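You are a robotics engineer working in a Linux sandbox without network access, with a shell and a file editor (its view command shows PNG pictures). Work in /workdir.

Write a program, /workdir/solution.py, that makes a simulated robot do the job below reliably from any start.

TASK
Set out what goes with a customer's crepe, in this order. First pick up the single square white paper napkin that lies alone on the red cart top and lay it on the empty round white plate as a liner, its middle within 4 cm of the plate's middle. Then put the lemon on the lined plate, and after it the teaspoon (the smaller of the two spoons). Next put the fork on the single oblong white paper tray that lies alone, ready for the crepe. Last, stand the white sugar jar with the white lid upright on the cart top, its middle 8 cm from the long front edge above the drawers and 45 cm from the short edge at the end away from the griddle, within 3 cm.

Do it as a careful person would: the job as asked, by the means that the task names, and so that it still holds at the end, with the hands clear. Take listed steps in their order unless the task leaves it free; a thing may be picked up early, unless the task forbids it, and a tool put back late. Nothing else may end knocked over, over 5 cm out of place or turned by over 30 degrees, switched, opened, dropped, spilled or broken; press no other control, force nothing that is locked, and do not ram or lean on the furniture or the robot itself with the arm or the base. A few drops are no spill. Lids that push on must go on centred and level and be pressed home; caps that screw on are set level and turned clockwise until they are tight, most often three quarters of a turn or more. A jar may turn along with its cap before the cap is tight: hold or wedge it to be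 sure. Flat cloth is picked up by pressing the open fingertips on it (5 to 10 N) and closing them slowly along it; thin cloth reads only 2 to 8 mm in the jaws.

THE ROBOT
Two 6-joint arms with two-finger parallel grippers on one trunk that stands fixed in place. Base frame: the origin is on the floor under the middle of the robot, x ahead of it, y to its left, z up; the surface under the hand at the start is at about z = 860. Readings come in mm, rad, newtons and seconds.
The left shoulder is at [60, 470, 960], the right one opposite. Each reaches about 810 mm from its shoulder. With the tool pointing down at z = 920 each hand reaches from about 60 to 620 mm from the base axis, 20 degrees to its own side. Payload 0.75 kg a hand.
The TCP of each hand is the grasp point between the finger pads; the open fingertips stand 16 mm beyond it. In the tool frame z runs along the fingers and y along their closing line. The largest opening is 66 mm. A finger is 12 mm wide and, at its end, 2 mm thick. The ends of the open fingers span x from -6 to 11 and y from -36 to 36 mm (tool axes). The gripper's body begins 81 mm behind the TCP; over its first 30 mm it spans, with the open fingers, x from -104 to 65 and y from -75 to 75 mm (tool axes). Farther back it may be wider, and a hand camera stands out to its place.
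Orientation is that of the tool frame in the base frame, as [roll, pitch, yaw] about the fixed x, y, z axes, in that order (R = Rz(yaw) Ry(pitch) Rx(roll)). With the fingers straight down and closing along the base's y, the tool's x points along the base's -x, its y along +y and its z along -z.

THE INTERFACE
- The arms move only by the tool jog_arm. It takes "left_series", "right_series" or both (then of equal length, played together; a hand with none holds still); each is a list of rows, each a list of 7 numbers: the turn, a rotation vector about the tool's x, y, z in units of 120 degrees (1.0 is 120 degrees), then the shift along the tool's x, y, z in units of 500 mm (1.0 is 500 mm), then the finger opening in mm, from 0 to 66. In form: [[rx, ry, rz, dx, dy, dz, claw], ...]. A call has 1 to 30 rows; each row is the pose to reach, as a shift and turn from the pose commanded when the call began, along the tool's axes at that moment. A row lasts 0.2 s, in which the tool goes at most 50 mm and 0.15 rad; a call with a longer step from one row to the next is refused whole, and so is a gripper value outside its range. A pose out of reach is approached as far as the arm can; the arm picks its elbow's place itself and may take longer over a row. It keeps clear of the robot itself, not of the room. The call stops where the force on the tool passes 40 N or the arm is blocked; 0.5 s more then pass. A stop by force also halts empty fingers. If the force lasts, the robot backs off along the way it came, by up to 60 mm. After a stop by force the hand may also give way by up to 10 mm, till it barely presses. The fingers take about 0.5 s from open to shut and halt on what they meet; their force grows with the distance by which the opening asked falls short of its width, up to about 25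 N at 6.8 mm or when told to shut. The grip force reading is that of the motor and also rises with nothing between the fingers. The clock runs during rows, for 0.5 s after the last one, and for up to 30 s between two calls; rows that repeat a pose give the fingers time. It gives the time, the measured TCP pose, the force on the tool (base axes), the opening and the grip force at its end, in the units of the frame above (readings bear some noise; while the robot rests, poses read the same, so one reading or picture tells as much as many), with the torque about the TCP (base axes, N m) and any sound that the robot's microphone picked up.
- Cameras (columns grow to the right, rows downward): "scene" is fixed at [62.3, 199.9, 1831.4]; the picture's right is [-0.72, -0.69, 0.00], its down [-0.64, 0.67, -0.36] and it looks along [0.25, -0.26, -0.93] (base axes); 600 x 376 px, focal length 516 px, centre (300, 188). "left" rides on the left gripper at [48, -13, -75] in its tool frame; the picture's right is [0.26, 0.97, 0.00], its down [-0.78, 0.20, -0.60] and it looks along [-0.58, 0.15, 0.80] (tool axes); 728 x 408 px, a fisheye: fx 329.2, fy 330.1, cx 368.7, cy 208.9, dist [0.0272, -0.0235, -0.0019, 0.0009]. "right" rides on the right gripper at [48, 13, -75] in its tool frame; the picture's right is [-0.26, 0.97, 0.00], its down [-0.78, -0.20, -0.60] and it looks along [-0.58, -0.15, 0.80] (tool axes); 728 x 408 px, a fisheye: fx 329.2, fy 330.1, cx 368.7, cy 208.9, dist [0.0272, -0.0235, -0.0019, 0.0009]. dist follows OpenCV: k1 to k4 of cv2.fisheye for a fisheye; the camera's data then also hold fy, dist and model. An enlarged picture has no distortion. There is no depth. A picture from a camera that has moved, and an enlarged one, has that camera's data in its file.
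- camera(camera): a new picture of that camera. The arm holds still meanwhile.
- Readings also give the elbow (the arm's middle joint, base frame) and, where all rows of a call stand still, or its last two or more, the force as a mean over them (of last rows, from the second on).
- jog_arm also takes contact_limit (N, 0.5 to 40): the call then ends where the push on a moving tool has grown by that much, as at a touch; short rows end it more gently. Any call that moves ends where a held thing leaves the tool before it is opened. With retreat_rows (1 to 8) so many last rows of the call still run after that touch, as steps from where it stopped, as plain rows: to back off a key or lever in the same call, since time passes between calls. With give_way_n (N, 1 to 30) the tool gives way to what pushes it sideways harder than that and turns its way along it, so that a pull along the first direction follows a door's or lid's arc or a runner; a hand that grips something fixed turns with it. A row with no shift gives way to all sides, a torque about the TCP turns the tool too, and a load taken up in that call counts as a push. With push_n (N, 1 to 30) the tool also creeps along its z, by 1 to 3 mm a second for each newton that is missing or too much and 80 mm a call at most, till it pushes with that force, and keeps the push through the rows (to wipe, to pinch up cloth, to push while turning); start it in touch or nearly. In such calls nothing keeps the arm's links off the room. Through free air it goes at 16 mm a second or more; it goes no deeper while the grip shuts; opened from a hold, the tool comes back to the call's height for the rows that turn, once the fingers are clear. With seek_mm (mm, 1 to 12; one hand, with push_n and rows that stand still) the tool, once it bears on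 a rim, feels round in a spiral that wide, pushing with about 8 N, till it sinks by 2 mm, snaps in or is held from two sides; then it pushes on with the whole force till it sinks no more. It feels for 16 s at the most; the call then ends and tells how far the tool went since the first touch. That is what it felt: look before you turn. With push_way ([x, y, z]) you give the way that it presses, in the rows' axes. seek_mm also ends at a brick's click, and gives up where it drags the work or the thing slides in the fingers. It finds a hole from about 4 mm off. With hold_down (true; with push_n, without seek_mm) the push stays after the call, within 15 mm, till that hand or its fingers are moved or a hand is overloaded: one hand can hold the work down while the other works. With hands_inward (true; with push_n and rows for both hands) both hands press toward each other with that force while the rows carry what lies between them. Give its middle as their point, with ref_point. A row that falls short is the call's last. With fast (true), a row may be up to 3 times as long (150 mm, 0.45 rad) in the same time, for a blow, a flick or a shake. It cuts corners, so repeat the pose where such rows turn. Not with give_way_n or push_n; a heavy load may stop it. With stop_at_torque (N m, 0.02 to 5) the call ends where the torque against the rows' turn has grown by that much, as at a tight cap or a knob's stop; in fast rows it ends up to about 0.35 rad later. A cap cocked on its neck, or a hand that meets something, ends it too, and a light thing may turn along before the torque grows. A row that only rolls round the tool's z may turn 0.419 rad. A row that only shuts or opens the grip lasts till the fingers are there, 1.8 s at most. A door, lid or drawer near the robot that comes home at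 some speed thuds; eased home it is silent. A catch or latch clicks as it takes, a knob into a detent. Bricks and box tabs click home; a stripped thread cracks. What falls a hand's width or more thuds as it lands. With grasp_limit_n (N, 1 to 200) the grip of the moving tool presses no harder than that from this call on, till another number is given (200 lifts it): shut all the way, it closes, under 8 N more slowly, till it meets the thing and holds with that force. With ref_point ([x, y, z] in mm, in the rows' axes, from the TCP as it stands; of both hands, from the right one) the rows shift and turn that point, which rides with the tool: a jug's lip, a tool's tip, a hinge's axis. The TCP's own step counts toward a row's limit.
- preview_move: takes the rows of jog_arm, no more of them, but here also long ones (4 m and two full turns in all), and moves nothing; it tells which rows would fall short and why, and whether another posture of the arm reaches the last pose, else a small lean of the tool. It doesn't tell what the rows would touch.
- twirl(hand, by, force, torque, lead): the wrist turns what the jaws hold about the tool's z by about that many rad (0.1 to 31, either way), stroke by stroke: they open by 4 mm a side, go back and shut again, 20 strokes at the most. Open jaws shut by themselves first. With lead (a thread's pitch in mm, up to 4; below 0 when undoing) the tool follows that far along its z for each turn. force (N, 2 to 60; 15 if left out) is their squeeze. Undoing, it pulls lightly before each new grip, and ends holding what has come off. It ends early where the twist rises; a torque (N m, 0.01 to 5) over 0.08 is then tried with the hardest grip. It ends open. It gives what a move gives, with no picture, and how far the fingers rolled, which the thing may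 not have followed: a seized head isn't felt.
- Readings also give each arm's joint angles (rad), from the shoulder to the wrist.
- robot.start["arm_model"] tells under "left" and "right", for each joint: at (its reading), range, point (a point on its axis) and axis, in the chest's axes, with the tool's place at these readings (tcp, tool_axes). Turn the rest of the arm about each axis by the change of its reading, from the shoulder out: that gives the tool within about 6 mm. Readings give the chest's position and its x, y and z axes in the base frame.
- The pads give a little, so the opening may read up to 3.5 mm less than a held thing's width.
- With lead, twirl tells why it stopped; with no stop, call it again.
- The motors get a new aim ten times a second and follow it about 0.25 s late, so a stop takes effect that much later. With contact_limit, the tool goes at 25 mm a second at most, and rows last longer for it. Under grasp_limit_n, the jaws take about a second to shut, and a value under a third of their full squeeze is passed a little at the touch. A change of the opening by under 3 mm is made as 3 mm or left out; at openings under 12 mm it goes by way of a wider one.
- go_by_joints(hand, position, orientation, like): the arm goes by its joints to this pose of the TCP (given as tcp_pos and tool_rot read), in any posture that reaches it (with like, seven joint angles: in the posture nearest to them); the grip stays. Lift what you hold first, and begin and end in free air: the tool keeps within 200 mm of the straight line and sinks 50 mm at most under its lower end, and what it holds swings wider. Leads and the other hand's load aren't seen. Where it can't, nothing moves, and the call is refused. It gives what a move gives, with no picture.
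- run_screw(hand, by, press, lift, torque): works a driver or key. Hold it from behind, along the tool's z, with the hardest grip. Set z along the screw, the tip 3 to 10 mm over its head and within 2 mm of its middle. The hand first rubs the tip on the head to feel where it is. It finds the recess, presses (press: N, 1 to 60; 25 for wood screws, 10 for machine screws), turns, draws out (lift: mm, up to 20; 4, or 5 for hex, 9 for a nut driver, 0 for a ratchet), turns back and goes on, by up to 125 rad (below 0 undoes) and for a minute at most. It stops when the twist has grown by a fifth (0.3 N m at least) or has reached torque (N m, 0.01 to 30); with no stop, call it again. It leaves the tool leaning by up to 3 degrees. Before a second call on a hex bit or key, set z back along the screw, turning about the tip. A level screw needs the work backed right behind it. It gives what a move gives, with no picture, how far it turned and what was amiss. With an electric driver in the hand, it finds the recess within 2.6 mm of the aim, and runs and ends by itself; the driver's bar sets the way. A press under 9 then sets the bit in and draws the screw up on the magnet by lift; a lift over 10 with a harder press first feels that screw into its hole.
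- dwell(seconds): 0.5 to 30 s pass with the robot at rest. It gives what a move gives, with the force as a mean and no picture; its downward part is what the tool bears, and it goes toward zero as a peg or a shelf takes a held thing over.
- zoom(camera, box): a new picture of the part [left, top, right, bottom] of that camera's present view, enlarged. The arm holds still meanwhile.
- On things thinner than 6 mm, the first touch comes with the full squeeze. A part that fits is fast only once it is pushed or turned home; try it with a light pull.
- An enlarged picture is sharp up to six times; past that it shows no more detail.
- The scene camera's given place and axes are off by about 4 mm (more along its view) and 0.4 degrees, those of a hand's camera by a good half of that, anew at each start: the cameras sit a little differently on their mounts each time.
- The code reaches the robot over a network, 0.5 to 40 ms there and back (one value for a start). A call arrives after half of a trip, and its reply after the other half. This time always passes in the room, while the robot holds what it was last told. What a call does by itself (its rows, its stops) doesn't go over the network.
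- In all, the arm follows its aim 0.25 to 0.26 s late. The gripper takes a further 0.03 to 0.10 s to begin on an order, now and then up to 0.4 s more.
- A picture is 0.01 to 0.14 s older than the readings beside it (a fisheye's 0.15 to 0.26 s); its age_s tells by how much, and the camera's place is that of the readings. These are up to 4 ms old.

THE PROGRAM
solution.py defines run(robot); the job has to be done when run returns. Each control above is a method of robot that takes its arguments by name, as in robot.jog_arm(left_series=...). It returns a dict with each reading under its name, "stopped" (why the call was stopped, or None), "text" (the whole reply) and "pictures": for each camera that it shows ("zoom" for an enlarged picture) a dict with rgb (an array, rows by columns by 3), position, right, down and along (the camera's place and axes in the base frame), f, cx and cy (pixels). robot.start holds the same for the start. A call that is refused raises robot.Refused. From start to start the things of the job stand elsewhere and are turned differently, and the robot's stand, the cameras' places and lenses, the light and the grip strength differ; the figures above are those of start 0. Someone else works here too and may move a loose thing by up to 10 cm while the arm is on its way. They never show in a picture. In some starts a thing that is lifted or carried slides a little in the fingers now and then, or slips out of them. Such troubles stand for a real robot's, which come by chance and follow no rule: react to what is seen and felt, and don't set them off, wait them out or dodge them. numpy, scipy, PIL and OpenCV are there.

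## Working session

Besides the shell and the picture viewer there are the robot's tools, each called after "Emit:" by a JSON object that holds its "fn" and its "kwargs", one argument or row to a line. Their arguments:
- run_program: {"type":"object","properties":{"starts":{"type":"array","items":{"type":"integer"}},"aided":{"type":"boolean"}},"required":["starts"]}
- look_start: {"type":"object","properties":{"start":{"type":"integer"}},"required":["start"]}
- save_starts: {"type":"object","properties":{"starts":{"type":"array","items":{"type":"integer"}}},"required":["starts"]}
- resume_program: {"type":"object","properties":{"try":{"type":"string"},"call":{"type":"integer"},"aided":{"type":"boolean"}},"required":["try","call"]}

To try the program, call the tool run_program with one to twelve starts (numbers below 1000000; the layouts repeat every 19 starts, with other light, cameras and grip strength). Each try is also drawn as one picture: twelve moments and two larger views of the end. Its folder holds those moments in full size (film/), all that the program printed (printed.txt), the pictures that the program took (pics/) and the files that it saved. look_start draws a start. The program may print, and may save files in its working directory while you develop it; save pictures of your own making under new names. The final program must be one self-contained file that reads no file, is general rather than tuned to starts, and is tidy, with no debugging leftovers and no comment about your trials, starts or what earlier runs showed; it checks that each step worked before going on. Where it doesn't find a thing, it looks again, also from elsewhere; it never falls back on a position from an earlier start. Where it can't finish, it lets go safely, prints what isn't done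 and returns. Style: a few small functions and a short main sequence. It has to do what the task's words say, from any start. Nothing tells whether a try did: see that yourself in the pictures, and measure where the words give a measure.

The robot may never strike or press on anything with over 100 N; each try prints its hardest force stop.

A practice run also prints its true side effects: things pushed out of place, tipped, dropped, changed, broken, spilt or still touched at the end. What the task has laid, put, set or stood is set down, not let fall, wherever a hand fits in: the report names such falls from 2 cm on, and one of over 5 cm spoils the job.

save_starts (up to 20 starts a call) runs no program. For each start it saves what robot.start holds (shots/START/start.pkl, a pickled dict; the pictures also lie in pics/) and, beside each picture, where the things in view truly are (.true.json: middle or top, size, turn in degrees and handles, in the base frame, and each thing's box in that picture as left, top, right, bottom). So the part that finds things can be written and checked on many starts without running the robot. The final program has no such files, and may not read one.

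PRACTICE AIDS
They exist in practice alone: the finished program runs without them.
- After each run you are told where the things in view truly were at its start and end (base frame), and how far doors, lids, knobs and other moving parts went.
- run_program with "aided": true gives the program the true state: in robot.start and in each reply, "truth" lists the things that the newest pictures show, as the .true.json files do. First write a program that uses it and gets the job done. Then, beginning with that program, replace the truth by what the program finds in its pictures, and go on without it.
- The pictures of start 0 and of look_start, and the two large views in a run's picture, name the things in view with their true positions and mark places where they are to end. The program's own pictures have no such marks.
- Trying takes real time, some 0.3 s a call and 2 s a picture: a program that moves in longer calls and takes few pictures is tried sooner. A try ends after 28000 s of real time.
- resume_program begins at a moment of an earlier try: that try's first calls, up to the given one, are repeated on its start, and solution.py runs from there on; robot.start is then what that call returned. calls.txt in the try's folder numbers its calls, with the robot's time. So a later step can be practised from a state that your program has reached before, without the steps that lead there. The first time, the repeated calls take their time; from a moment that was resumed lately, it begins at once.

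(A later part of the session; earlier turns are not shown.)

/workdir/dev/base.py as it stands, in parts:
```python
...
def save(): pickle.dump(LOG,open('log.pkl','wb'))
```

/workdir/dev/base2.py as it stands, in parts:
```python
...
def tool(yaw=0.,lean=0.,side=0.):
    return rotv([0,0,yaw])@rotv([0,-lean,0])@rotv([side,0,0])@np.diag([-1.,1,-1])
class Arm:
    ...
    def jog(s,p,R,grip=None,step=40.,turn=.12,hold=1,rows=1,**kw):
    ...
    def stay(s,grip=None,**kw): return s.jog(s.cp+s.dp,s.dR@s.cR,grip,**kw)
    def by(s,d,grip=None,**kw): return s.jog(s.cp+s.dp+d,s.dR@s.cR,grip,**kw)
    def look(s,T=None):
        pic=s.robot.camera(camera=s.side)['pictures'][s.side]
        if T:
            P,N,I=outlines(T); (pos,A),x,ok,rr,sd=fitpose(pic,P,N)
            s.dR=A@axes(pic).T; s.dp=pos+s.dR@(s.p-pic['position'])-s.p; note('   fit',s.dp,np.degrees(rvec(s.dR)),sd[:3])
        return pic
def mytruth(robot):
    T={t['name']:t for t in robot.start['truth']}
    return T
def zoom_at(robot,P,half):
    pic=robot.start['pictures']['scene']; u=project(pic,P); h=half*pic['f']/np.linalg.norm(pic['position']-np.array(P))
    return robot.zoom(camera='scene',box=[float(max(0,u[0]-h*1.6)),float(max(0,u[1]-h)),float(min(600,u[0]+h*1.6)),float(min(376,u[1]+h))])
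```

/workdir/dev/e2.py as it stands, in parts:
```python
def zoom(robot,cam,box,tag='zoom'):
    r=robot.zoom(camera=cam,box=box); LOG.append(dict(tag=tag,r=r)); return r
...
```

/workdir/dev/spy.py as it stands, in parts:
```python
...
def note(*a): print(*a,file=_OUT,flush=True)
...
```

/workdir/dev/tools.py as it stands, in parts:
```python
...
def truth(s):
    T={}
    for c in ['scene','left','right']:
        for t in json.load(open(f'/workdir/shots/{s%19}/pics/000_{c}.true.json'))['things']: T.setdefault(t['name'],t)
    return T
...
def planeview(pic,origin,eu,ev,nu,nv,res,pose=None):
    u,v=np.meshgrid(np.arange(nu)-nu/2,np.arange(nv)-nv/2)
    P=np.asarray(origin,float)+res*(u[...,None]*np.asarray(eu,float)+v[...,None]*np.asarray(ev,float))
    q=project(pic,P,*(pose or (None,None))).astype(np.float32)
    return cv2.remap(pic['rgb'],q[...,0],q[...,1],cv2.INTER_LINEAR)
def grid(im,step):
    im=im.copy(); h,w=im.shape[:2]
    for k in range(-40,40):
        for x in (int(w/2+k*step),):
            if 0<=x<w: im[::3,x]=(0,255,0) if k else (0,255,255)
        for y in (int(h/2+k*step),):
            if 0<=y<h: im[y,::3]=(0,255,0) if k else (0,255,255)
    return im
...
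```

```bash
cd /workdir/runs/004_start2; cat trace.txt | grep -v camera | head -36 | cut -c1-260; ls pics | grep png | tr '\n' ' '; cat > /workdir/dev/mont.py <<'E'
import sys,os
from PIL import Image,ImageDraw
out=sys.argv[1]; cols=int(sys.argv[2]); w=int(sys.argv[3]); fs=sys.argv[4:]
ims=[]
for f in fs:
    i=Image.open(f).convert('RGB')
    if f.endswith(('left.png','right.png')): i=i.rotate(180)
    i=i.resize((w,round(i.height*w/i.width)),Image.LANCZOS); ImageDraw.Draw(i).text((3,3),f.replace('runs/','').replace('pics/','').replace('.png',''),fill=(0,255,0)); ims.append(i)
h=max(i.height for i in ims)
M=Image.new('RGB',(w*cols,h*((len(ims)+cols-1)//cols)))
for k,i in enumerate(ims): M.paste(i,((k%cols)*w,(k//cols)*h))
M.save(out)
E
python3 ../../dev/mont.py /workdir/tmp/a.png 4 440 $(ls pics/*.png | tail -n +5)
```

```text
1 3.4 r jog [  38.9 -226.9 1119.3] F [ 0.1 12.3  7.3] w 66.0 0.0 q [100  -1 101   9]  
     off [-1.1  3.1 -0.7] [-0.1 -0.5 -0.1] true [  38.9 -226.9 1119.3]
2 4.9 l jog [290.2 279.5 976.8] F [10.6 -8.3  2.8] w 66.0 0.1 q [116   0  74  40]  
     off [ 0.2 -0.5 -3.2] [0.6 0.5 0.1] true [290.2 279.5 976.8]
   fit [4.5 4.  0.6] [ 0.7 -0.6 -3.5] [0.3 0.5 0.4]
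4 6.2 l jog [287.7 276.4 914.6] F [ 1.6 -0.3  6.6] w 66.0 0.0 q [124   1  59  43]  
     off [2.2 0.4 5.2] [-0.4 -0.7 -0.1] true [292.2 280.4 915.2]
   fit [3.1 4.3 0.3] [ 0.6 -0.8 -3.6] [0.2 0.3 0.2]
6 7.4 l jog [289.8 274.5 895. ] F [1.4 0.3 6.9] w 66.0 0.0 q [126   1  55  43]  
     off [ 2.9 -1.2  5.3] [-0.4 -1.  -0.2] true [292.9 278.8 895.3]
7 9.1 l jog [289.1 274.3 878. ] F [-2.4  2.7 -2. ] w 66.0 0.1 q [127   1  52  43] {'contact_limit': 5} ["stopped in row 1 (left hand): the force on the tool changed by as much as was asked; the commanded pose now lies on the row's line, as far along as the too
     off [ 2.2 -1.4 23.3] [-0.  -0.7  0. ] true [292.2 278.6 878.3]
9 18.3 l jog [290.6 272.5 877.9] F [ 0.7  1.9 12.2] w 2.0 6.9 q [127   1  52  43] {'push_n': 7} 
     off [ 1.5 -1.8 -0.1] [-0.5 -1.3 -0. ] true [293.7 276.8 878.2]
11 19.7 l jog [284.1 277.1 894.9] F [ 0.3 -0.5 -9.8] w 2.0 6.9 q [125   1  58  43]  
     off [ -5.    2.8 -13.1] [ 1.   0.8 -0. ] true [287.2 281.4 895.2]
13 21.3 l jog [285.8 275.3 954.8] F [ 1.2  0.6 -8.7] w 2.0 6.6 q [118   1  70  43]  
     off [ -3.3   1.  -13.2] [ 1.   0.8 -0.1] true [288.9 279.6 955.1]
16 23.7 l jog [472.5 255.3 953.8] F [-15.3   8.1  -3.4] w 2.0 6.3 q [78  1 79 30]  
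     off [-4.4 -0.4 -5.9] [ 0.  -0.1  0. ] true [475.6 259.6 954.1]
18 25.7 l jog [475.7 254.5 914.2] F [ 2.7 -2.   5.6] w 2.0 6.3 q [82  1 72 30]  
     off [-1.2 -1.2 -0.5] [-0.2 -0.4  0. ] true [478.8 258.8 914.5]
20 27.3 l jog [476.5 254.1 888.7] F [ 3.5 -1.7  5.7] w 2.0 6.4 q [84  1 69 30]  
     off [-0.4 -1.6 -1. ] [-0.2 -0.3  0. ] true [479.6 258.4 889. ]
22 28.6 l jog [476.4 254.2 883.7] F [-2.1  2.1 -0.8] w 2.0 6.6 q [85  1 68 30] {'contact_limit': 4} ["stopped in row 1 (left hand): the force on the tool changed by as much as was asked; the commanded pose now lies on the row's line, as far along as the tool g
     off [-0.5 -1.5 19. ] [-0.2 -0.3  0.1] true [479.5 258.5 884. ]
24 31.8 l jog [474.3 255.1 884.1] F [0.1 0.5 1.1] w 65.8 0.1 q [85  1 68 30]  
     off [-2.1  0.9  0.4] [0.1 0.3 0.1] true [477.4 259.4 884.4]
26 34.0 l jog [473.8 255.  970.1] F [ 0.2  0.8 -8.1] w 65.8 0.0 q [73  1 85 30]  
     off [ -2.6   0.8 -13.6] [ 0.8  1.7 -0. ] true [476.9 259.3 970.4]
28 36.0 l jog [ 299.7  224.6 1076.2] F [ 11.1 -10.2   3.9] w 65.8 0.1 q [90  1 93 49]  
     off [ 2.8 -1.1 -3.5] [0.5 0.3 0. ] true [ 302.8  228.9 1076.5]
30 39.3 l jog [  35.   226.2 1115.3] F [ 1.3  3.1 -8.5] w 65.8 0.0 q [100   0 101  14]  
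     off [-1.9  0.5 -4.4] [ 0.8 -1.   0.6] true [  38.1  230.5 1115.6]
32 41.5 r jog [ 299.8 -198.5 1117.3] F [-6.8 -5.6 -3.5] w 66.0 0.1 q [ 99  16  73 -36]  
     off [-0.2  1.5 -2.7] [-0.6  0.5  0.1] true [ 299.8 -198.5 1117.3]
000_left.png 000_right.png 000_scene.png 003_left.png 006_left.png 009_left.png 012_left.png 014_left.png 016_left.png 017_zoom.png 020_left.png 022_left.png 024_left.png 026_left.png 029_left.png 031_left.png 033_left.png 036_zoom.png 039_zoom.png 042_zoom.png 
```

View /workdir/tmp/a.png

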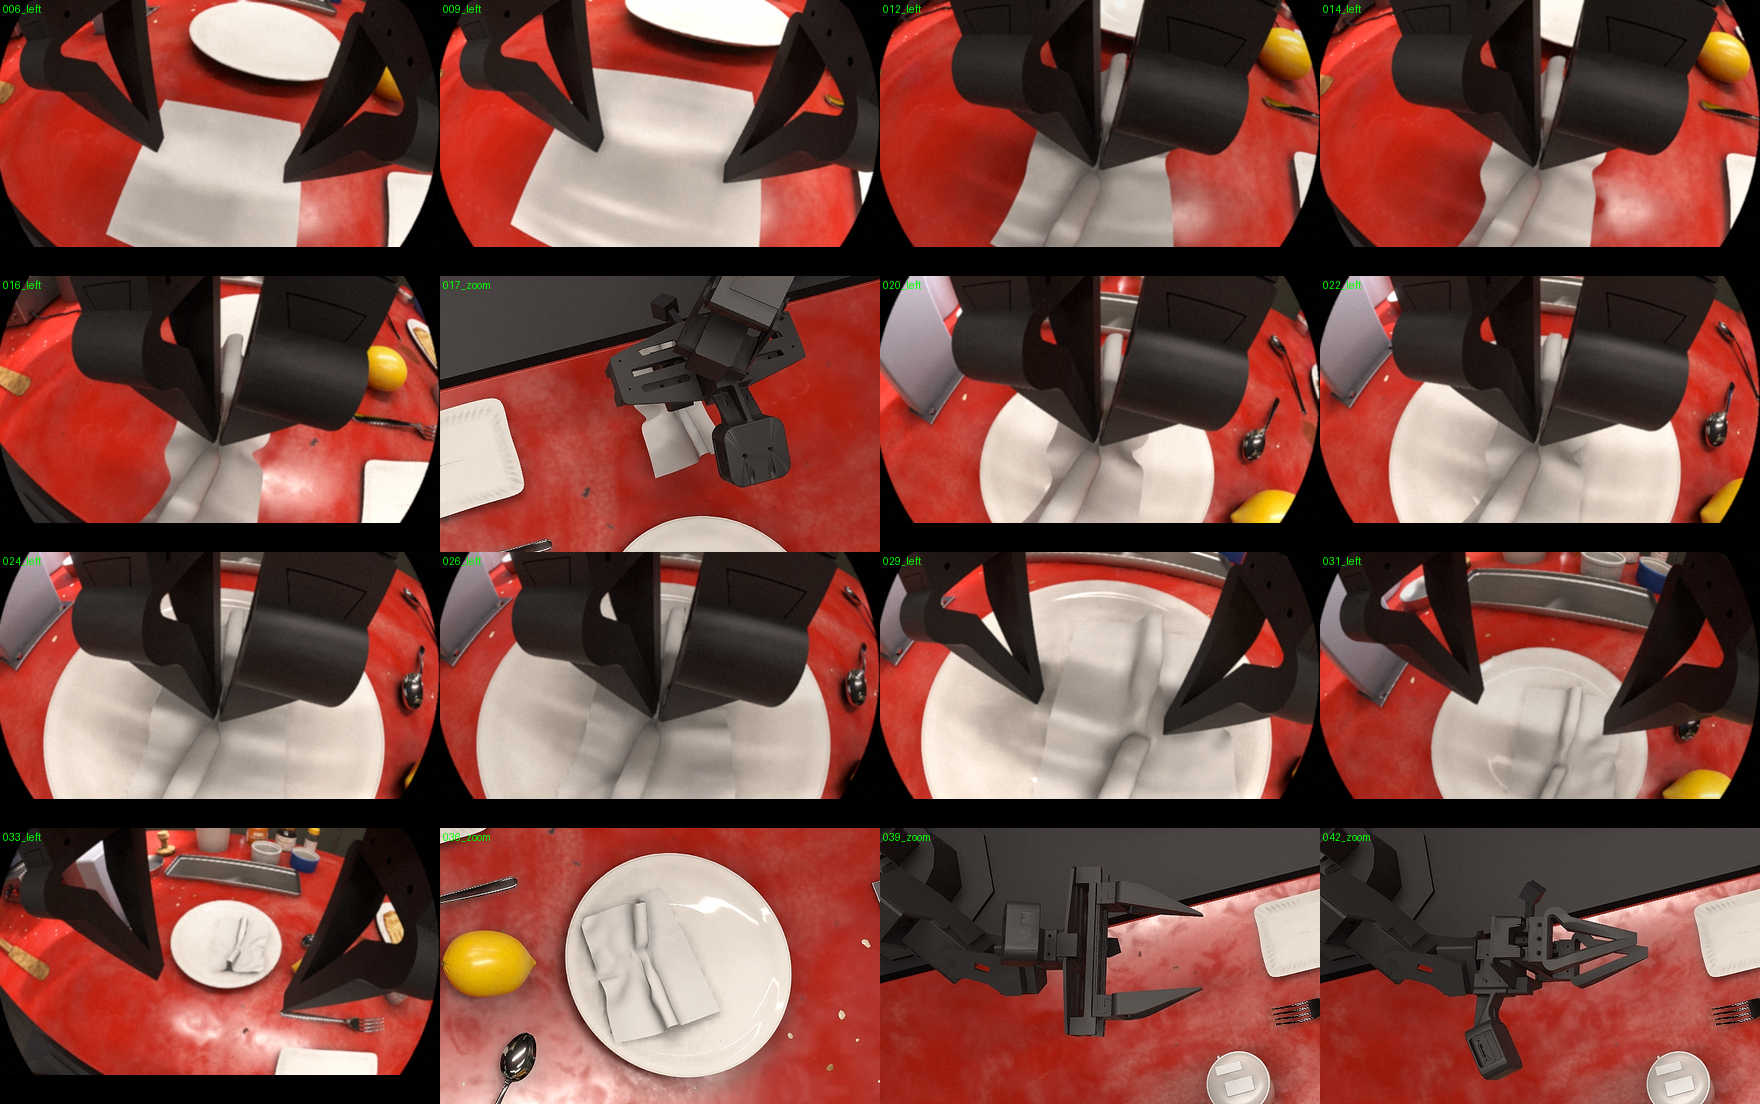

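```bash
cd /workdir; cat > tmp/f5.py <<'E'
import sys; sys.path.insert(0,'/workdir/dev')
from tools import *
st,LOG=pickle.load(open('runs/004_start2/log.pkl','rb'))
print(LOG[6][2]['stopped']); print([l for l in LOG[6][2]['text'].split('\n') if 'stop' in l])
print([k for k in LOG[8][2] if not k.startswith(('right','chest'))])
out=[]
for i,ax in ((33,1),(35,0)):
    r=LOG[i-1][2]; pic=LOG[i][2]['pictures']['zoom']; p=np.array(r['right_tcp_pos']); R=Rot.from_euler('xyz',r['right_tool_rot']).as_matrix()
    out.append(grid(planeview(pic,p-R[:,2]*100,R[:,2],R[:,ax],560,520,.5),40))
cv2.imwrite('tmp/a.png',(255*(np.hstack(out)[...,::-1]/255)**.6).astype(np.uint8))
E
python3 tmp/f5.py
cat > dev/e4.py <<'E'
def run(robot):
    L,Rr=Arm(robot,'left'),Arm(robot,'right'); T=mytruth(robot)
    Rr.jog([40,-230,1120],tool(1.5))
    n=np.array(T['paper napkin']['centre']); pl=np.array(T['side plate']['centre'])
    w0={230:66,280:50,330:36}[int(n[1])]; note('w0',w0)
    L.jog(n+[0,0,120],tool(0),w0); L.look(T)
    L.jog(n+[0,0,30],tool(0),step=20)
    L.jog(n+[0,0,-5],tool(0),contact_limit=5)
    L.stay(rows=4,push_n=7)
    L.stay(0,rows=12,hold=2,push_n=7); L.look()
    L.by([0,0,75],step=15); L.look()
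    L.jog([*pl[:2],940],tool(0),step=25); L.look()
    L.jog([*pl[:2],897],tool(0),step=10)
    L.jog([*pl[:2],865],tool(0),contact_limit=4)
    L.stay(rows=4,push_n=7); L.look()
    L.stay(min(66,w0+6),rows=12,hold=2,push_n=7); L.look()
    L.by([0,0,100],step=15); L.look()
    L.jog([40,230,1120],tool(-1.5)); zoom_at(robot,pl,130)
E
cat dev/base2.py dev/e4.py dev/spy.py > solution.py
```

```text
stopped in row 1 (left hand): the force on the tool changed by as much as was asked; the commanded pose now lies on the row's line, as far along as the tool got
["stopped in row 1 (left hand): the force on the tool changed by as much as was asked; the commanded pose now lies on the row's line, as far along as the tool got"]
['stopped', 'text', 'time', 'left_tcp_pos', 'left_tool_rot', 'left_force', 'left_mean force', 'left_ft_torque', 'left_gripper_width', 'left_gripper_force', 'left_joint angles', 'left_elbow', "left joints allow a turn about the tool's z of", 'truth', 'pictures']
```

View /workdir/tmp/a.png

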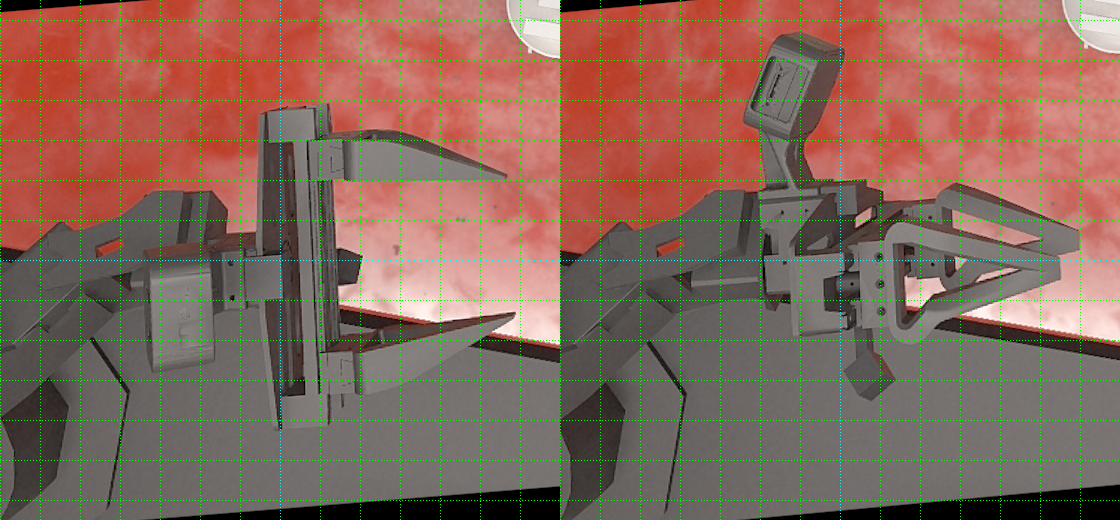

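Emit:
{"fn": "run_program", "kwargs": {
  "starts": [15,7,3],
  "aided": true
}}

```text
start 15: the program ran to its end; ended at 33 s after 22 calls; force stops 0; side effects: none; picture: runs/005_start15/film.png
truly, at the start (base frame, mm): paper napkin middle [290.0, 230.0, 860.0], its own corners [[227.0, 288.0, 860.0], [232.0, 167.0, 860.0], [353.0, 172.0, 860.0], [348.0, 293.0, 860.0]], 100% lying open; side plate middle [480.0, 210.0, 870.0], turned -90.0 degrees; lemon middle [448.0, -37.0, 888.0], turned -176.0 degrees; teaspoon middle [575.0, 7.0, 867.0], turned -42.0 degrees; fork middle [370.0, 0.0, 871.0], turned -90.0 degrees; paper tray middle [270.0, 0.0, 864.0], turned 0.0 degrees; sugar jar middle [450.0, -150.0, 928.0], turned -90.0 degrees; cart front strip top [320.0, 490.0, 860.0], turned -90.0 degrees; white sugar lid middle [450.0, -150.0, 994.0], turned -90.0 degrees; crepe griddle plug middle [510.0, 493.0, 978.0], turned 180.0 degrees; crepe middle [620.0, -300.0, 866.0], its own corners [[534.0, -214.0, 866.0], [533.0, -387.0, 866.0], [707.0, -387.0, 866.0], [695.0, -199.0, 866.0]], 100% lying open; crepe platter middle [620.0, -300.0, 869.0], turned -90.0 degrees
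truly, at the end (base frame, mm): paper napkin middle [471.0, 237.0, 874.0], its own corners [[419.0, 260.0, 892.0], [428.0, 179.0, 868.0], [471.0, 286.0, 880.0], [512.0, 287.0, 882.0]], 48% lying open; side plate middle [480.0, 210.0, 870.0], turned -90.0 degrees; lemon middle [448.0, -37.0, 888.0], turned -176.0 degrees; teaspoon middle [575.0, 7.0, 867.0], turned -42.0 degrees; fork middle [370.0, 0.0, 871.0], turned -90.0 degrees; paper tray middle [270.0, 0.0, 864.0], turned 0.0 degrees; sugar jar middle [450.0, -150.0, 928.0], turned -90.0 degrees; cart front strip top [320.0, 490.0, 860.0], turned -90.0 degrees; white sugar lid middle [450.0, -150.0, 994.0], turned -90.0 degrees

start 7: the program ran to its end; ended at 36 s after 22 calls; force stops 0; side effects: none; picture: runs/005_start7/film.png
truly, at the start (base frame, mm): paper napkin middle [290.0, 280.0, 860.0], its own corners [[227.0, 338.0, 860.0], [232.0, 217.0, 860.0], [353.0, 222.0, 860.0], [348.0, 343.0, 860.0]], 100% lying open; side plate middle [480.0, 260.0, 870.0], turned -90.0 degrees; lemon middle [450.0, 50.0, 888.0], turned -90.0 degrees; teaspoon middle [552.0, 34.0, 867.0], turned -83.0 degrees; fork middle [370.0, 50.0, 871.0], turned -90.0 degrees; paper tray middle [270.0, 50.0, 864.0], turned 0.0 degrees; sugar jar middle [450.0, -100.0, 928.0], turned -90.0 degrees; cart front strip top [320.0, 540.0, 860.0], turned -90.0 degrees; white sugar lid middle [450.0, -100.0, 994.0], turned -90.0 degrees; crepe griddle plug middle [510.0, 543.0, 978.0], turned 180.0 degrees; crepe middle [620.0, -250.0, 866.0], its own corners [[534.0, -164.0, 866.0], [533.0, -337.0, 866.0], [707.0, -337.0, 866.0], [695.0, -149.0, 866.0]], 100% lying open; crepe platter middle [620.0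, -250.0, 869.0], turned -90.0 degrees
truly, at the end (base frame, mm): paper napkin middle [476.0, 264.0, 871.0], its own corners [[429.0, 309.0, 867.0], [421.0, 214.0, 871.0], [533.0, 212.0, 866.0], [530.0, 314.0, 866.0]], 92% lying open; side plate middle [480.0, 260.0, 870.0], turned -90.0 degrees; lemon middle [450.0, 50.0, 888.0], turned -90.0 degrees; teaspoon middle [552.0, 34.0, 867.0], turned -83.0 degrees; fork middle [370.0, 50.0, 871.0], turned -90.0 degrees; paper tray middle [270.0, 50.0, 864.0], turned 0.0 degrees; sugar jar middle [450.0, -100.0, 928.0], turned -90.0 degrees; cart front strip top [320.0, 540.0, 860.0], turned -90.0 degrees; white sugar lid middle [450.0, -100.0, 994.0], turned -90.0 degrees

start 3: the program ran to its end; ended at 31 s after 22 calls; force stops 0; side effects: none; picture: runs/005_start3/film.png
truly, at the start (base frame, mm): paper napkin middle [290.0, 330.0, 860.0], its own corners [[227.0, 388.0, 860.0], [232.0, 267.0, 860.0], [353.0, 272.0, 860.0], [348.0, 393.0, 860.0]], 100% lying open; side plate middle [480.0, 310.0, 870.0], turned -90.0 degrees; lemon middle [442.0, 84.0, 888.0], turned 93.0 degrees; teaspoon middle [601.0, 92.0, 867.0], turned -10.0 degrees; fork middle [370.0, 100.0, 871.0], turned -90.0 degrees; paper tray middle [270.0, 100.0, 864.0], turned 0.0 degrees; sugar jar middle [450.0, -50.0, 928.0], turned -90.0 degrees; cart front strip top [320.0, 590.0, 860.0], turned -90.0 degrees; sponge middle [520.0, -440.0, 876.0]; coin middle [620.0, -420.0, 861.0], turned -10.0 degrees; coin middle [660.0, -470.0, 861.0], turned -50.0 degrees; crepe griddle plug middle [510.0, 593.0, 978.0], turned -180.0 degrees; coin middle [700.0, -430.0, 861.0], turned -90.0 degrees; white sugar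 lid middle [450.0, -50.0, 994.0], turned -90.0 degrees; crepe middle [620.0, -200.0, 866.0], its own corners [[534.0, -114.0, 866.0], [533.0, -287.0, 866.0], [707.0, -287.0, 866.0], [695.0, -99.0, 866.0]], 100% lying open; crepe platter middle [620.0, -200.0, 869.0], turned -90.0 degrees
truly, at the end (base frame, mm): paper napkin middle [477.0, 309.0, 871.0], its own corners [[419.0, 362.0, 875.0], [429.0, 255.0, 871.0], [531.0, 252.0, 872.0], [530.0, 364.0, 866.0]], 93% lying open; side plate middle [480.0, 310.0, 870.0], turned -90.0 degrees; lemon middle [442.0, 84.0, 888.0], turned 93.0 degrees; teaspoon middle [601.0, 92.0, 867.0], turned -10.0 degrees; fork middle [370.0, 100.0, 871.0], turned -90.0 degrees; paper tray middle [270.0, 100.0, 864.0], turned 0.0 degrees; sugar jar middle [450.0, -50.0, 928.0], turned -90.0 degrees; cart front strip top [320.0, 590.0, 860.0], turned -90.0 degrees
```

```bash
cd /workdir; for s in 15 7 3; do grep -v -e camera -e off runs/005_start$s/trace.txt | sed -n '6,14p' | cut -c1-100; done; python3 dev/mont.py tmp/a.png 5 360 $(for s in 15 7 3; do ls runs/005_start$s/pics/*.png | tail -n +5 | sed -n '1p;2p;4p;5p;7p'; done)
```

```text
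5 8.4 l jog [290.7 227.6 876.9] F [ 2.2 -3.7  1.2] w 65.7 0.2 q [122  -1  50  52] {'contact_limit': 
6 9.9 l jog [291.6 227.2 876.6] F [ 1.2 -1.9 20.7] w 66.0 0.0 q [122  -1  50  53] {'push_n': 7} 
7 15.1 l jog [291.7 226.1 876.4] F [-0.2  0.3 13.4] w 1.7 32.5 q [122  -1  50  53] {'push_n': 7} 
9 17.1 l jog [285.6 232.3 932.7] F [ -1.1  -0.7 -11.4] w 1.7 33.0 q [116  -1  64  52]  
11 19.4 l jog [474.3 212.4 928.9] F [-18.5  10.9  -3.8] w 1.7 32.9 q [77 -1 74 37]  
13 21.2 l jog [476.8 211.1 889.9] F [ 3.6 -2.9  6.7] w 1.7 32.6 q [81 -1 67 37]  
14 22.5 l jog [478.1 210.1 883.6] F [-2.2  1.3 -0.2] w 1.7 32.6 q [81 -1 66 37] {'contact_limit': 4}
15 24.1 l jog [482.  207.9 883.4] F [ 4.8 -4.1 13.8] w 1.7 33.0 q [81 -1 64 37] {'push_n': 7} 
17 27.7 l jog [482.3 205.1 884.2] F [ 6.8 -5.8 12.7] w 65.0 0.0 q [81 -1 64 37] {'push_n': 7} 
5 8.5 l jog [289.3 283.6 877.2] F [-1.2  1.1 -1.8] w 49.8 0.0 q [127   0  54  39] {'contact_limit': 
6 10.0 l jog [290.1 283.2 877.1] F [-2.7  2.6 13.9] w 50.2 0.7 q [127   0  53  40] {'push_n': 7} 
7 18.4 l jog [291.3 283.5 876.8] F [-3.8  3.4 12.5] w 1.7 11.3 q [127   0  53  40] {'push_n': 7} 
9 20.2 l jog [286.4 286.3 936.7] F [ -0.1  -0.3 -10.5] w 1.7 10.8 q [121   0  68  40]  
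11 22.5 l jog [474.9 264.8 929. ] F [-17.2   7.8  -4.4] w 1.7 10.5 q [81  0 76 27]  
13 24.3 l jog [478.4 263.4 891.2] F [ 3.3 -2.2  5.9] w 1.7 10.6 q [84  0 70 27]  
14 25.6 l jog [478.4 263.5 883.2] F [-1.7  0.7 -0.7] w 1.7 10.8 q [84  0 69 27] {'contact_limit': 4}
15 27.2 l jog [479.8 262.9 883.1] F [ 9.2 -4.3 15.8] w 1.7 10.5 q [84  0 68 27] {'push_n': 7} 
17 30.6 l jog [480.1 261.  883.1] F [ 6.7 -4.6 13.5] w 55.4 0.0 q [85  0 68 27] {'push_n': 7} 
5 8.3 l jog [285.5 325.8 877.8] F [-1.1 -1.  -1.5] w 35.9 0.2 q [135   2  50  33] {'contact_limit': 
6 9.8 l jog [286.7 325.  877.7] F [-1.8  2.8 16.3] w 36.3 0.6 q [135   2  49  33] {'push_n': 7} 
7 13.6 l jog [286.8 325.3 877.7] F [ 3.7 -1.  12. ] w 1.6 33.4 q [135   2  49  33] {'push_n': 7} 
9 15.5 l jog [280.9 328.4 941.3] F [ 2.4 -1.3 -9.7] w 1.6 32.9 q [128   2  65  33]  
11 17.9 l jog [471.6 307.5 936.3] F [-14.9   4.7  -2.9] w 1.6 33.0 q [89  2 72 23]  
13 19.7 l jog [473.5 306.8 895.8] F [-1.2  1.   4.1] w 1.6 32.9 q [92  2 65 23]  
14 20.8 l jog [472.1 307.1 890.1] F [-5.7  3.8 -4.3] w 1.6 33.1 q [92  2 65 23] {'contact_limit': 4}
15 22.3 l jog [473.9 305.4 885.6] F [ 2.6 -0.1  6. ] w 1.6 33.3 q [93  2 64 23] {'push_n': 7} 
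17 25.7 l jog [475.7 302.5 883.6] F [ 2.  -1.5 14. ] w 41.7 0.0 q [93  2 63 23] {'push_n': 7} 
```

View /workdir/tmp/a.png

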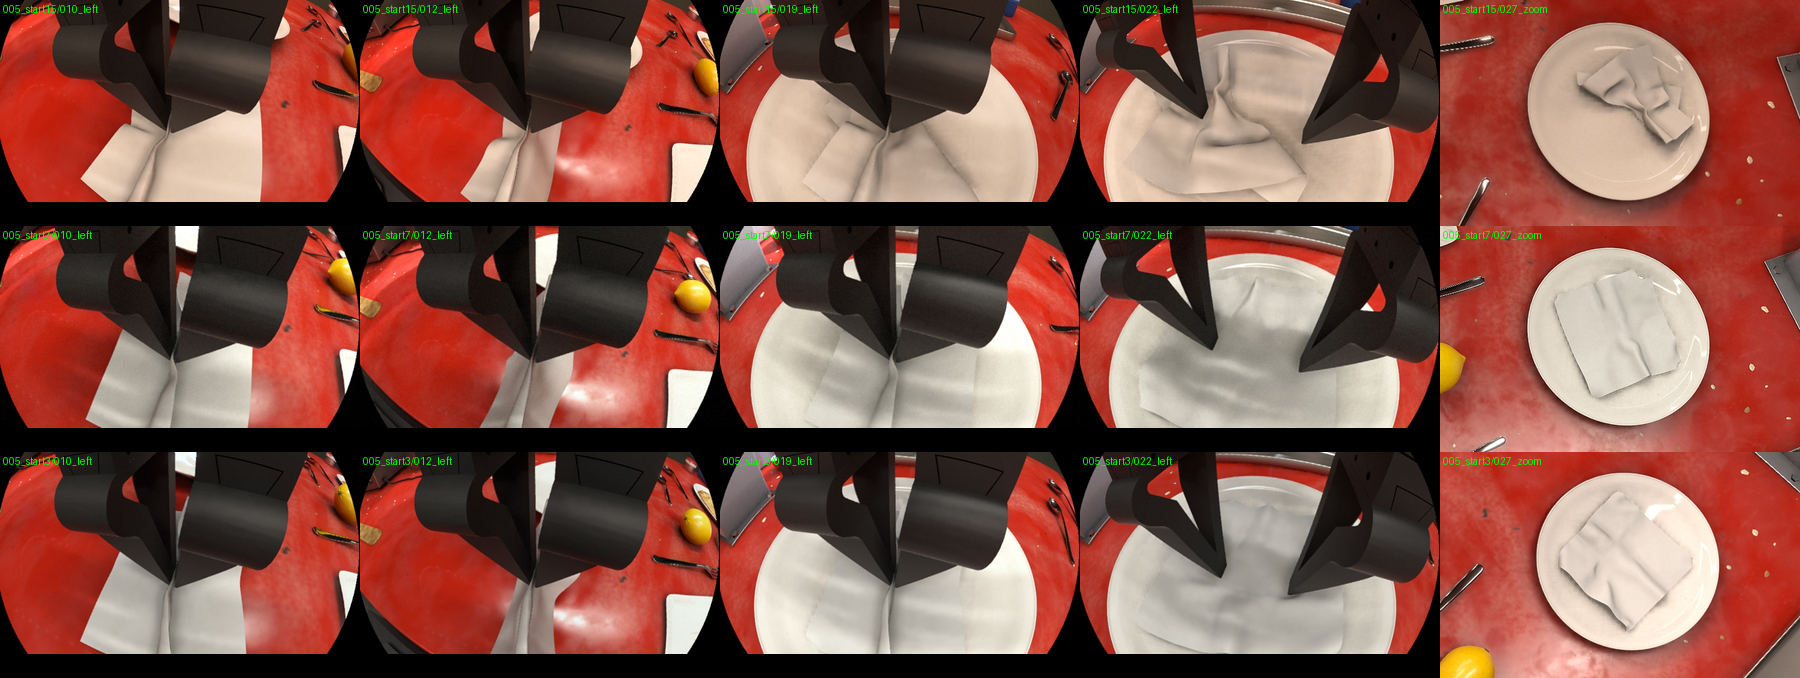

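```bash
cd /workdir; cat > dev/e5.py <<'E'
def run(robot):
    L,Rr=Arm(robot,'left'),Arm(robot,'right')
    Rr.jog([40,-230,1120],tool(1.5)); L.jog([40,230,1120],tool(-1.5))
    robot.camera(camera='scene')
    for x in (0,300):
        for y in (0,188): robot.zoom(camera='scene',box=[x,y,x+300,y+188])
E
cat dev/base2.py dev/e5.py dev/spy.py > solution.py
```

```text
(no output)
```

Emit:
{"fn": "save_starts", "kwargs": {
  "starts": [20,21,22,23,24,25,26,27,28,29,30,31,32,33,34,35,36,37,38,39]
}}

```text
shots/20: start.pkl, pics/000_scene.true.json, pics/000_right.true.json, pics/000_left.true.json
shots/21: start.pkl, pics/000_scene.true.json, pics/000_right.true.json, pics/000_left.true.json
shots/22: start.pkl, pics/000_scene.true.json, pics/000_right.true.json, pics/000_left.true.json
shots/23: start.pkl, pics/000_scene.true.json, pics/000_right.true.json, pics/000_left.true.json
shots/24: start.pkl, pics/000_scene.true.json, pics/000_right.true.json, pics/000_left.true.json
shots/25: start.pkl, pics/000_scene.true.json, pics/000_right.true.json, pics/000_left.true.json
shots/26: start.pkl, pics/000_scene.true.json, pics/000_right.true.json, pics/000_left.true.json
shots/27: start.pkl, pics/000_scene.true.json, pics/000_right.true.json, pics/000_left.true.json
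shots/28: start.pkl, pics/000_scene.true.json, pics/000_right.true.json, pics/000_left.true.json
shots/29: start.pkl, pics/000_scene.true.json, pics/000_right.true.json, pics/000_left.true.json
shots/30: start.pkl, pics/000_scene.true.json, pics/000_right.true.json, pics/000_left.true.json
shots/31: start.pkl, pics/000_scene.true.json, pics/000_right.true.json, pics/000_left.true.json
shots/32: start.pkl, pics/000_scene.true.json, pics/000_right.true.json, pics/000_left.true.json
shots/33: start.pkl, pics/000_scene.true.json, pics/000_right.true.json, pics/000_left.true.json
shots/34: start.pkl, pics/000_scene.true.json, pics/000_right.true.json, pics/000_left.true.json
shots/35: start.pkl, pics/000_scene.true.json, pics/000_right.true.json, pics/000_left.true.json
shots/36: start.pkl, pics/000_scene.true.json, pics/000_right.true.json, pics/000_left.true.json
shots/37: start.pkl, pics/000_scene.true.json, pics/000_right.true.json, pics/000_left.true.json
shots/38: start.pkl, pics/000_scene.true.json, pics/000_right.true.json, pics/000_left.true.json
shots/39: start.pkl, pics/000_scene.true.json, pics/000_right.true.json, pics/000_left.true.json
```

Emit:
{"fn": "run_program", "kwargs": {
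  "starts": [1,4,5,7,11,17],
  "aided": true
}}

```text
start 1: the program ran to its end; ended at 7 s after 7 calls; force stops 0; side effects: none; picture: runs/007_start1/film.png
truly, at the start (base frame, mm): paper napkin middle [290.0, 280.0, 860.0], its own corners [[227.0, 338.0, 860.0], [232.0, 217.0, 860.0], [353.0, 222.0, 860.0], [348.0, 343.0, 860.0]], 100% lying open; side plate middle [480.0, 260.0, 870.0], turned -90.0 degrees; lemon middle [448.0, 78.0, 888.0], turned 45.0 degrees; teaspoon middle [584.0, 43.0, 867.0], turned 164.0 degrees; fork middle [370.0, 50.0, 871.0], turned -90.0 degrees; paper tray middle [270.0, 50.0, 864.0], turned 0.0 degrees; sugar jar middle [450.0, -100.0, 928.0], turned -90.0 degrees; cart front strip top [320.0, 540.0, 860.0], turned -90.0 degrees; white sugar lid middle [450.0, -100.0, 994.0], turned -90.0 degrees; steel ladle tray middle [715.0, 297.0, 868.0], turned -89.0 degrees; oil dish middle [680.0, 540.0, 875.0], turned -90.0 degrees; crepe middle [620.0, -250.0, 866.0], its own corners [[534.0, -164.0, 866.0], [533.0, -337.0, 866.0], [707.0, -337.0, 866.0], [695.0, -149.0, 866.0]], 100% lying open; crepe platter middle [620.0, -250.0, 869.0], turned -90.0 degrees
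truly, at the end (base frame, mm): paper napkin middle [290.0, 280.0, 860.0], its own corners [[227.0, 338.0, 860.0], [232.0, 217.0, 860.0], [353.0, 222.0, 860.0], [348.0, 343.0, 860.0]], 100% lying open; side plate middle [480.0, 260.0, 870.0], turned -90.0 degrees; lemon middle [448.0, 78.0, 888.0], turned 45.0 degrees; teaspoon middle [584.0, 43.0, 867.0], turned 164.0 degrees; fork middle [370.0, 50.0, 871.0], turned -90.0 degrees; paper tray middle [270.0, 50.0, 864.0], turned 0.0 degrees; sugar jar middle [450.0, -100.0, 928.0], turned -90.0 degrees; cart front strip top [320.0, 540.0, 860.0], turned -90.0 degrees

start 4: the program ran to its end; ended at 7 s after 7 calls; force stops 0; side effects: none; picture: runs/007_start4/film.png
truly, at the start (base frame, mm): paper napkin middle [290.0, 330.0, 860.0], its own corners [[228.0, 388.0, 860.0], [232.0, 267.0, 860.0], [353.0, 272.0, 860.0], [348.0, 393.0, 860.0]], 100% lying open; side plate middle [480.0, 310.0, 870.0], turned -90.0 degrees; lemon middle [440.0, 50.0, 888.0], turned -85.0 degrees; teaspoon middle [538.0, 70.0, 867.0], turned -117.0 degrees; fork middle [370.0, 100.0, 871.0], turned -90.0 degrees; paper tray middle [270.0, 100.0, 864.0], turned 0.0 degrees; sugar jar middle [450.0, -50.0, 928.0], turned -90.0 degrees; cart front strip top [320.0, 590.0, 860.0], turned -90.0 degrees; white sugar lid middle [450.0, -50.0, 994.0], turned -90.0 degrees; crepe griddle plug middle [510.0, 593.0, 978.0], turned 180.0 degrees; crepe middle [620.0, -200.0, 866.0], its own corners [[534.0, -114.0, 866.0], [533.0, -287.0, 866.0], [707.0, -287.0, 866.0], [695.0, -99.0, 866.0]], 100% lying open; crepe platter middle [620.0, -200.0, 869.0], turned -90.0 degrees; steel ladle tray middle [715.0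, 347.0, 868.0], turned -89.0 degrees
truly, at the end (base frame, mm): paper napkin middle [290.0, 330.0, 860.0], its own corners [[228.0, 388.0, 860.0], [232.0, 267.0, 860.0], [353.0, 272.0, 860.0], [348.0, 393.0, 860.0]], 100% lying open; side plate middle [480.0, 310.0, 870.0], turned -90.0 degrees; lemon middle [440.0, 50.0, 888.0], turned -85.0 degrees; teaspoon middle [538.0, 70.0, 867.0], turned -117.0 degrees; fork middle [370.0, 100.0, 871.0], turned -90.0 degrees; paper tray middle [270.0, 100.0, 864.0], turned 0.0 degrees; sugar jar middle [450.0, -50.0, 928.0], turned -90.0 degrees; cart front strip top [320.0, 590.0, 860.0], turned -90.0 degrees

start 5: the program ran to its end; ended at 7 s after 7 calls; force stops 0; side effects: none; picture: runs/007_start5/film.png
truly, at the start (base frame, mm): paper napkin middle [290.0, 230.0, 860.0], its own corners [[227.0, 288.0, 860.0], [232.0, 167.0, 860.0], [353.0, 172.0, 860.0], [348.0, 293.0, 860.0]], 100% lying open; side plate middle [480.0, 210.0, 870.0], turned -90.0 degrees; lemon middle [439.0, 15.0, 888.0], turned 179.0 degrees; teaspoon middle [593.0, -36.0, 867.0], turned 3.0 degrees; fork middle [370.0, 0.0, 871.0], turned -90.0 degrees; paper tray middle [270.0, 0.0, 864.0], turned 0.0 degrees; sugar jar middle [450.0, -150.0, 928.0], turned -90.0 degrees; cart front strip top [320.0, 490.0, 860.0], turned -90.0 degrees; white sugar lid middle [450.0, -150.0, 994.0], turned -90.0 degrees; crepe griddle plug middle [510.0, 493.0, 978.0], turned 180.0 degrees; steel ladle tray middle [715.0, 247.0, 868.0], turned -89.0 degrees; crepe middle [620.0, -300.0, 866.0], its own corners [[534.0, -214.0, 866.0], [533.0, -387.0, 866.0], [707.0, -387.0, 866.0], [695.0, -199.0, 866.0]], 100% lying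 open; crepe platter middle [620.0, -300.0, 869.0], turned -90.0 degrees
truly, at the end (base frame, mm): paper napkin middle [290.0, 230.0, 860.0], its own corners [[227.0, 288.0, 860.0], [232.0, 167.0, 860.0], [353.0, 172.0, 860.0], [348.0, 293.0, 860.0]], 100% lying open; side plate middle [480.0, 210.0, 870.0], turned -90.0 degrees; lemon middle [439.0, 15.0, 888.0], turned 179.0 degrees; teaspoon middle [593.0, -36.0, 867.0], turned 3.0 degrees; fork middle [370.0, 0.0, 871.0], turned -90.0 degrees; paper tray middle [270.0, 0.0, 864.0], turned 0.0 degrees; sugar jar middle [450.0, -150.0, 928.0], turned -90.0 degrees; cart front strip top [320.0, 490.0, 860.0], turned -90.0 degrees; white sugar lid middle [450.0, -150.0, 994.0], turned -90.0 degrees

start 7: the program ran to its end; ended at 7 s after 7 calls; force stops 0; side effects: none; picture: runs/007_start7/film.png
truly, at the start (base frame, mm): paper napkin middle [290.0, 280.0, 860.0], its own corners [[227.0, 338.0, 860.0], [232.0, 217.0, 860.0], [353.0, 222.0, 860.0], [348.0, 343.0, 860.0]], 100% lying open; side plate middle [480.0, 260.0, 870.0], turned -90.0 degrees; lemon middle [450.0, 50.0, 888.0], turned -90.0 degrees; teaspoon middle [552.0, 34.0, 867.0], turned -83.0 degrees; fork middle [370.0, 50.0, 871.0], turned -90.0 degrees; paper tray middle [270.0, 50.0, 864.0], turned 0.0 degrees; sugar jar middle [450.0, -100.0, 928.0], turned -90.0 degrees; cart front strip top [320.0, 540.0, 860.0], turned -90.0 degrees; white sugar lid middle [450.0, -100.0, 994.0], turned -90.0 degrees; crepe griddle plug middle [510.0, 543.0, 978.0], turned 180.0 degrees; crepe middle [620.0, -250.0, 866.0], its own corners [[534.0, -164.0, 866.0], [533.0, -337.0, 866.0], [707.0, -337.0, 866.0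], [695.0, -149.0, 866.0]], 100% lying open; crepe platter middle [620.0, -250.0, 869.0], turned -90.0 degrees
truly, at the end (base frame, mm): paper napkin middle [290.0, 280.0, 860.0], its own corners [[227.0, 338.0, 860.0], [232.0, 217.0, 860.0], [353.0, 222.0, 860.0], [348.0, 343.0, 860.0]], 100% lying open; side plate middle [480.0, 260.0, 870.0], turned -90.0 degrees; lemon middle [450.0, 50.0, 888.0], turned -90.0 degrees; teaspoon middle [552.0, 34.0, 867.0], turned -83.0 degrees; fork middle [370.0, 50.0, 871.0], turned -90.0 degrees; paper tray middle [270.0, 50.0, 864.0], turned 0.0 degrees; sugar jar middle [450.0, -100.0, 928.0], turned -90.0 degrees; cart front strip top [320.0, 540.0, 860.0], turned -90.0 degrees; white sugar lid middle [450.0, -100.0, 994.0], turned -90.0 degrees

start 11: the program ran to its end; ended at 7 s after 7 calls; force stops 0; side effects: none; picture: runs/007_start11/film.png
truly, at the start (base frame, mm): paper napkin middle [290.0, 280.0, 860.0], its own corners [[227.0, 338.0, 860.0], [232.0, 217.0, 860.0], [353.0, 222.0, 860.0], [348.0, 343.0, 860.0]], 100% lying open; side plate middle [480.0, 260.0, 870.0], turned -90.0 degrees; lemon middle [441.0, 38.0, 888.0], turned -115.0 degrees; teaspoon middle [553.0, 77.0, 867.0], turned 117.0 degrees; fork middle [370.0, 50.0, 871.0], turned -90.0 degrees; paper tray middle [270.0, 50.0, 864.0], turned 0.0 degrees; sugar jar middle [450.0, -100.0, 928.0], turned -90.0 degrees; cart front strip top [320.0, 540.0, 860.0], turned -90.0 degrees; white sugar lid middle [450.0, -100.0, 994.0], turned -90.0 degrees; crepe griddle plug middle [510.0, 543.0, 978.0], turned -180.0 degrees; crepe middle [620.0, -250.0, 866.0], its own corners [[534.0, -164.0, 866.0], [533.0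, -337.0, 866.0], [707.0, -337.0, 866.0], [695.0, -149.0, 866.0]], 100% lying open; crepe platter middle [620.0, -250.0, 869.0], turned -90.0 degrees
truly, at the end (base frame, mm): paper napkin middle [290.0, 280.0, 860.0], its own corners [[227.0, 338.0, 860.0], [232.0, 217.0, 860.0], [353.0, 222.0, 860.0], [348.0, 343.0, 860.0]], 100% lying open; side plate middle [480.0, 260.0, 870.0], turned -90.0 degrees; lemon middle [441.0, 38.0, 888.0], turned -115.0 degrees; teaspoon middle [553.0, 77.0, 867.0], turned 117.0 degrees; fork middle [370.0, 50.0, 871.0], turned -90.0 degrees; paper tray middle [270.0, 50.0, 864.0], turned 0.0 degrees; sugar jar middle [450.0, -100.0, 928.0], turned -90.0 degrees; cart front strip top [320.0, 540.0, 860.0], turned -90.0 degrees; white sugar lid middle [450.0, -100.0, 994.0], turned -90.0 degrees

start 17: the program ran to its end; ended at 7 s after 7 calls; force stops 0; side effects: none; picture: runs/007_start17/film.png
truly, at the start (base frame, mm): paper napkin middle [340.0, 330.0, 860.0], its own corners [[278.0, 388.0, 860.0], [282.0, 267.0, 860.0], [403.0, 272.0, 860.0], [398.0, 392.0, 860.0]], 100% lying open; side plate middle [530.0, 310.0, 870.0], turned -90.0 degrees; lemon middle [500.0, 85.0, 888.0], turned 159.0 degrees; teaspoon middle [649.0, 110.0, 867.0], turned 176.0 degrees; fork middle [420.0, 100.0, 871.0], turned -90.0 degrees; paper tray middle [320.0, 100.0, 864.0], turned 0.0 degrees; sugar jar middle [500.0, -50.0, 928.0], turned -90.0 degrees; cart front strip top [370.0, 590.0, 860.0], turned -90.0 degrees; white sugar lid middle [500.0, -50.0, 994.0], turned -90.0 degrees
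truly, at the end (base frame, mm): paper napkin middle [340.0, 330.0, 860.0], its own corners [[278.0, 388.0, 860.0], [282.0, 267.0, 860.0], [403.0, 272.0, 860.0], [398.0, 392.0, 860.0]], 100% lying open; side plate middle [530.0, 310.0, 870.0], turned -90.0 degrees; lemon middle [500.0, 85.0, 888.0], turned 159.0 degrees; teaspoon middle [649.0, 110.0, 867.0], turned 176.0 degrees; fork middle [420.0, 100.0, 871.0], turned -90.0 degrees; paper tray middle [320.0, 100.0, 864.0], turned 0.0 degrees; sugar jar middle [500.0, -50.0, 928.0], turned -90.0 degrees; cart front strip top [370.0, 590.0, 860.0], turned -90.0 degrees
```

```bash
cd /workdir; cat > tmp/f6.py <<'E'
import sys; sys.path.insert(0,'/workdir/dev')
from tools import *
out=[]
for s in (1,4,5,7,11,17):
    st,LOG=pickle.load(open(f'runs/007_start{s}/log.pkl','rb'))
    zs=[r['pictures']['zoom'] for n,k,r in LOG if n=='zoom']; c=truth(s)['side plate']['centre']
    im=np.max([planeview(z,[c[0]+0,c[1]-210,866],[0,-1,0],[-1,0,0],580,500,1.2) for z in zs],0); out.append(im)
    print(s,[(z['f'],z['cx'],z['cy']) for z in zs][::3], st['pictures']['scene']['f'])
cv2.imwrite('tmp/a.png',np.vstack([np.hstack(out[:3]),np.hstack(out[3:])])[...,::-1])
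for s in range(0,19,3):
  print(s,[ (pickle.load(open(f'shots/{k}/start.pkl','rb'))['pictures']['scene']['position']) for k in (s,s+19)])
E
python3 tmp/f6.py
```

```text
1 [(759.0, 600.0, 376.0), (759.0, 0.0, 0.0)] 379.5
4 [(903.5, 600.0, 376.0), (903.5, 0.0, 0.0)] 451.8
5 [(767.9, 600.0, 376.0), (767.9, 0.0, 0.0)] 383.9
7 [(907.7, 600.0, 376.0), (907.7, 0.0, 0.0)] 453.9
11 [(844.9, 600.0, 376.0), (844.9, 0.0, 0.0)] 422.4
17 [(776.3, 600.0, 376.0), (776.3, 0.0, 0.0)] 388.1
0 [array([  62.3,  199.9, 1831.4]), array([ 538.5,   77.6, 1850.9])]
3 [array([ 434.9,  -76.1, 1939.9]), array([  81.9,  132.6, 1888.2])]
6 [array([ 460.9,  -13.3, 1898.6]), array([ 549.1, -127. , 1857.4])]
9 [array([ 592. ,  183.9, 1879.9]), array([ 625.4,   75.9, 1876.5])]
12 [array([ 670.5,   56.6, 1831.6]), array([ 624.6,   53.7, 1849.8])]
15 [array([ 658.4,  -69.4, 1824.4]), array([  40.7,  137.9, 1842.2])]
18 [array([ 612.6,  101.6, 1877.1]), array([ 462.6,  111.2, 1910.6])]
```

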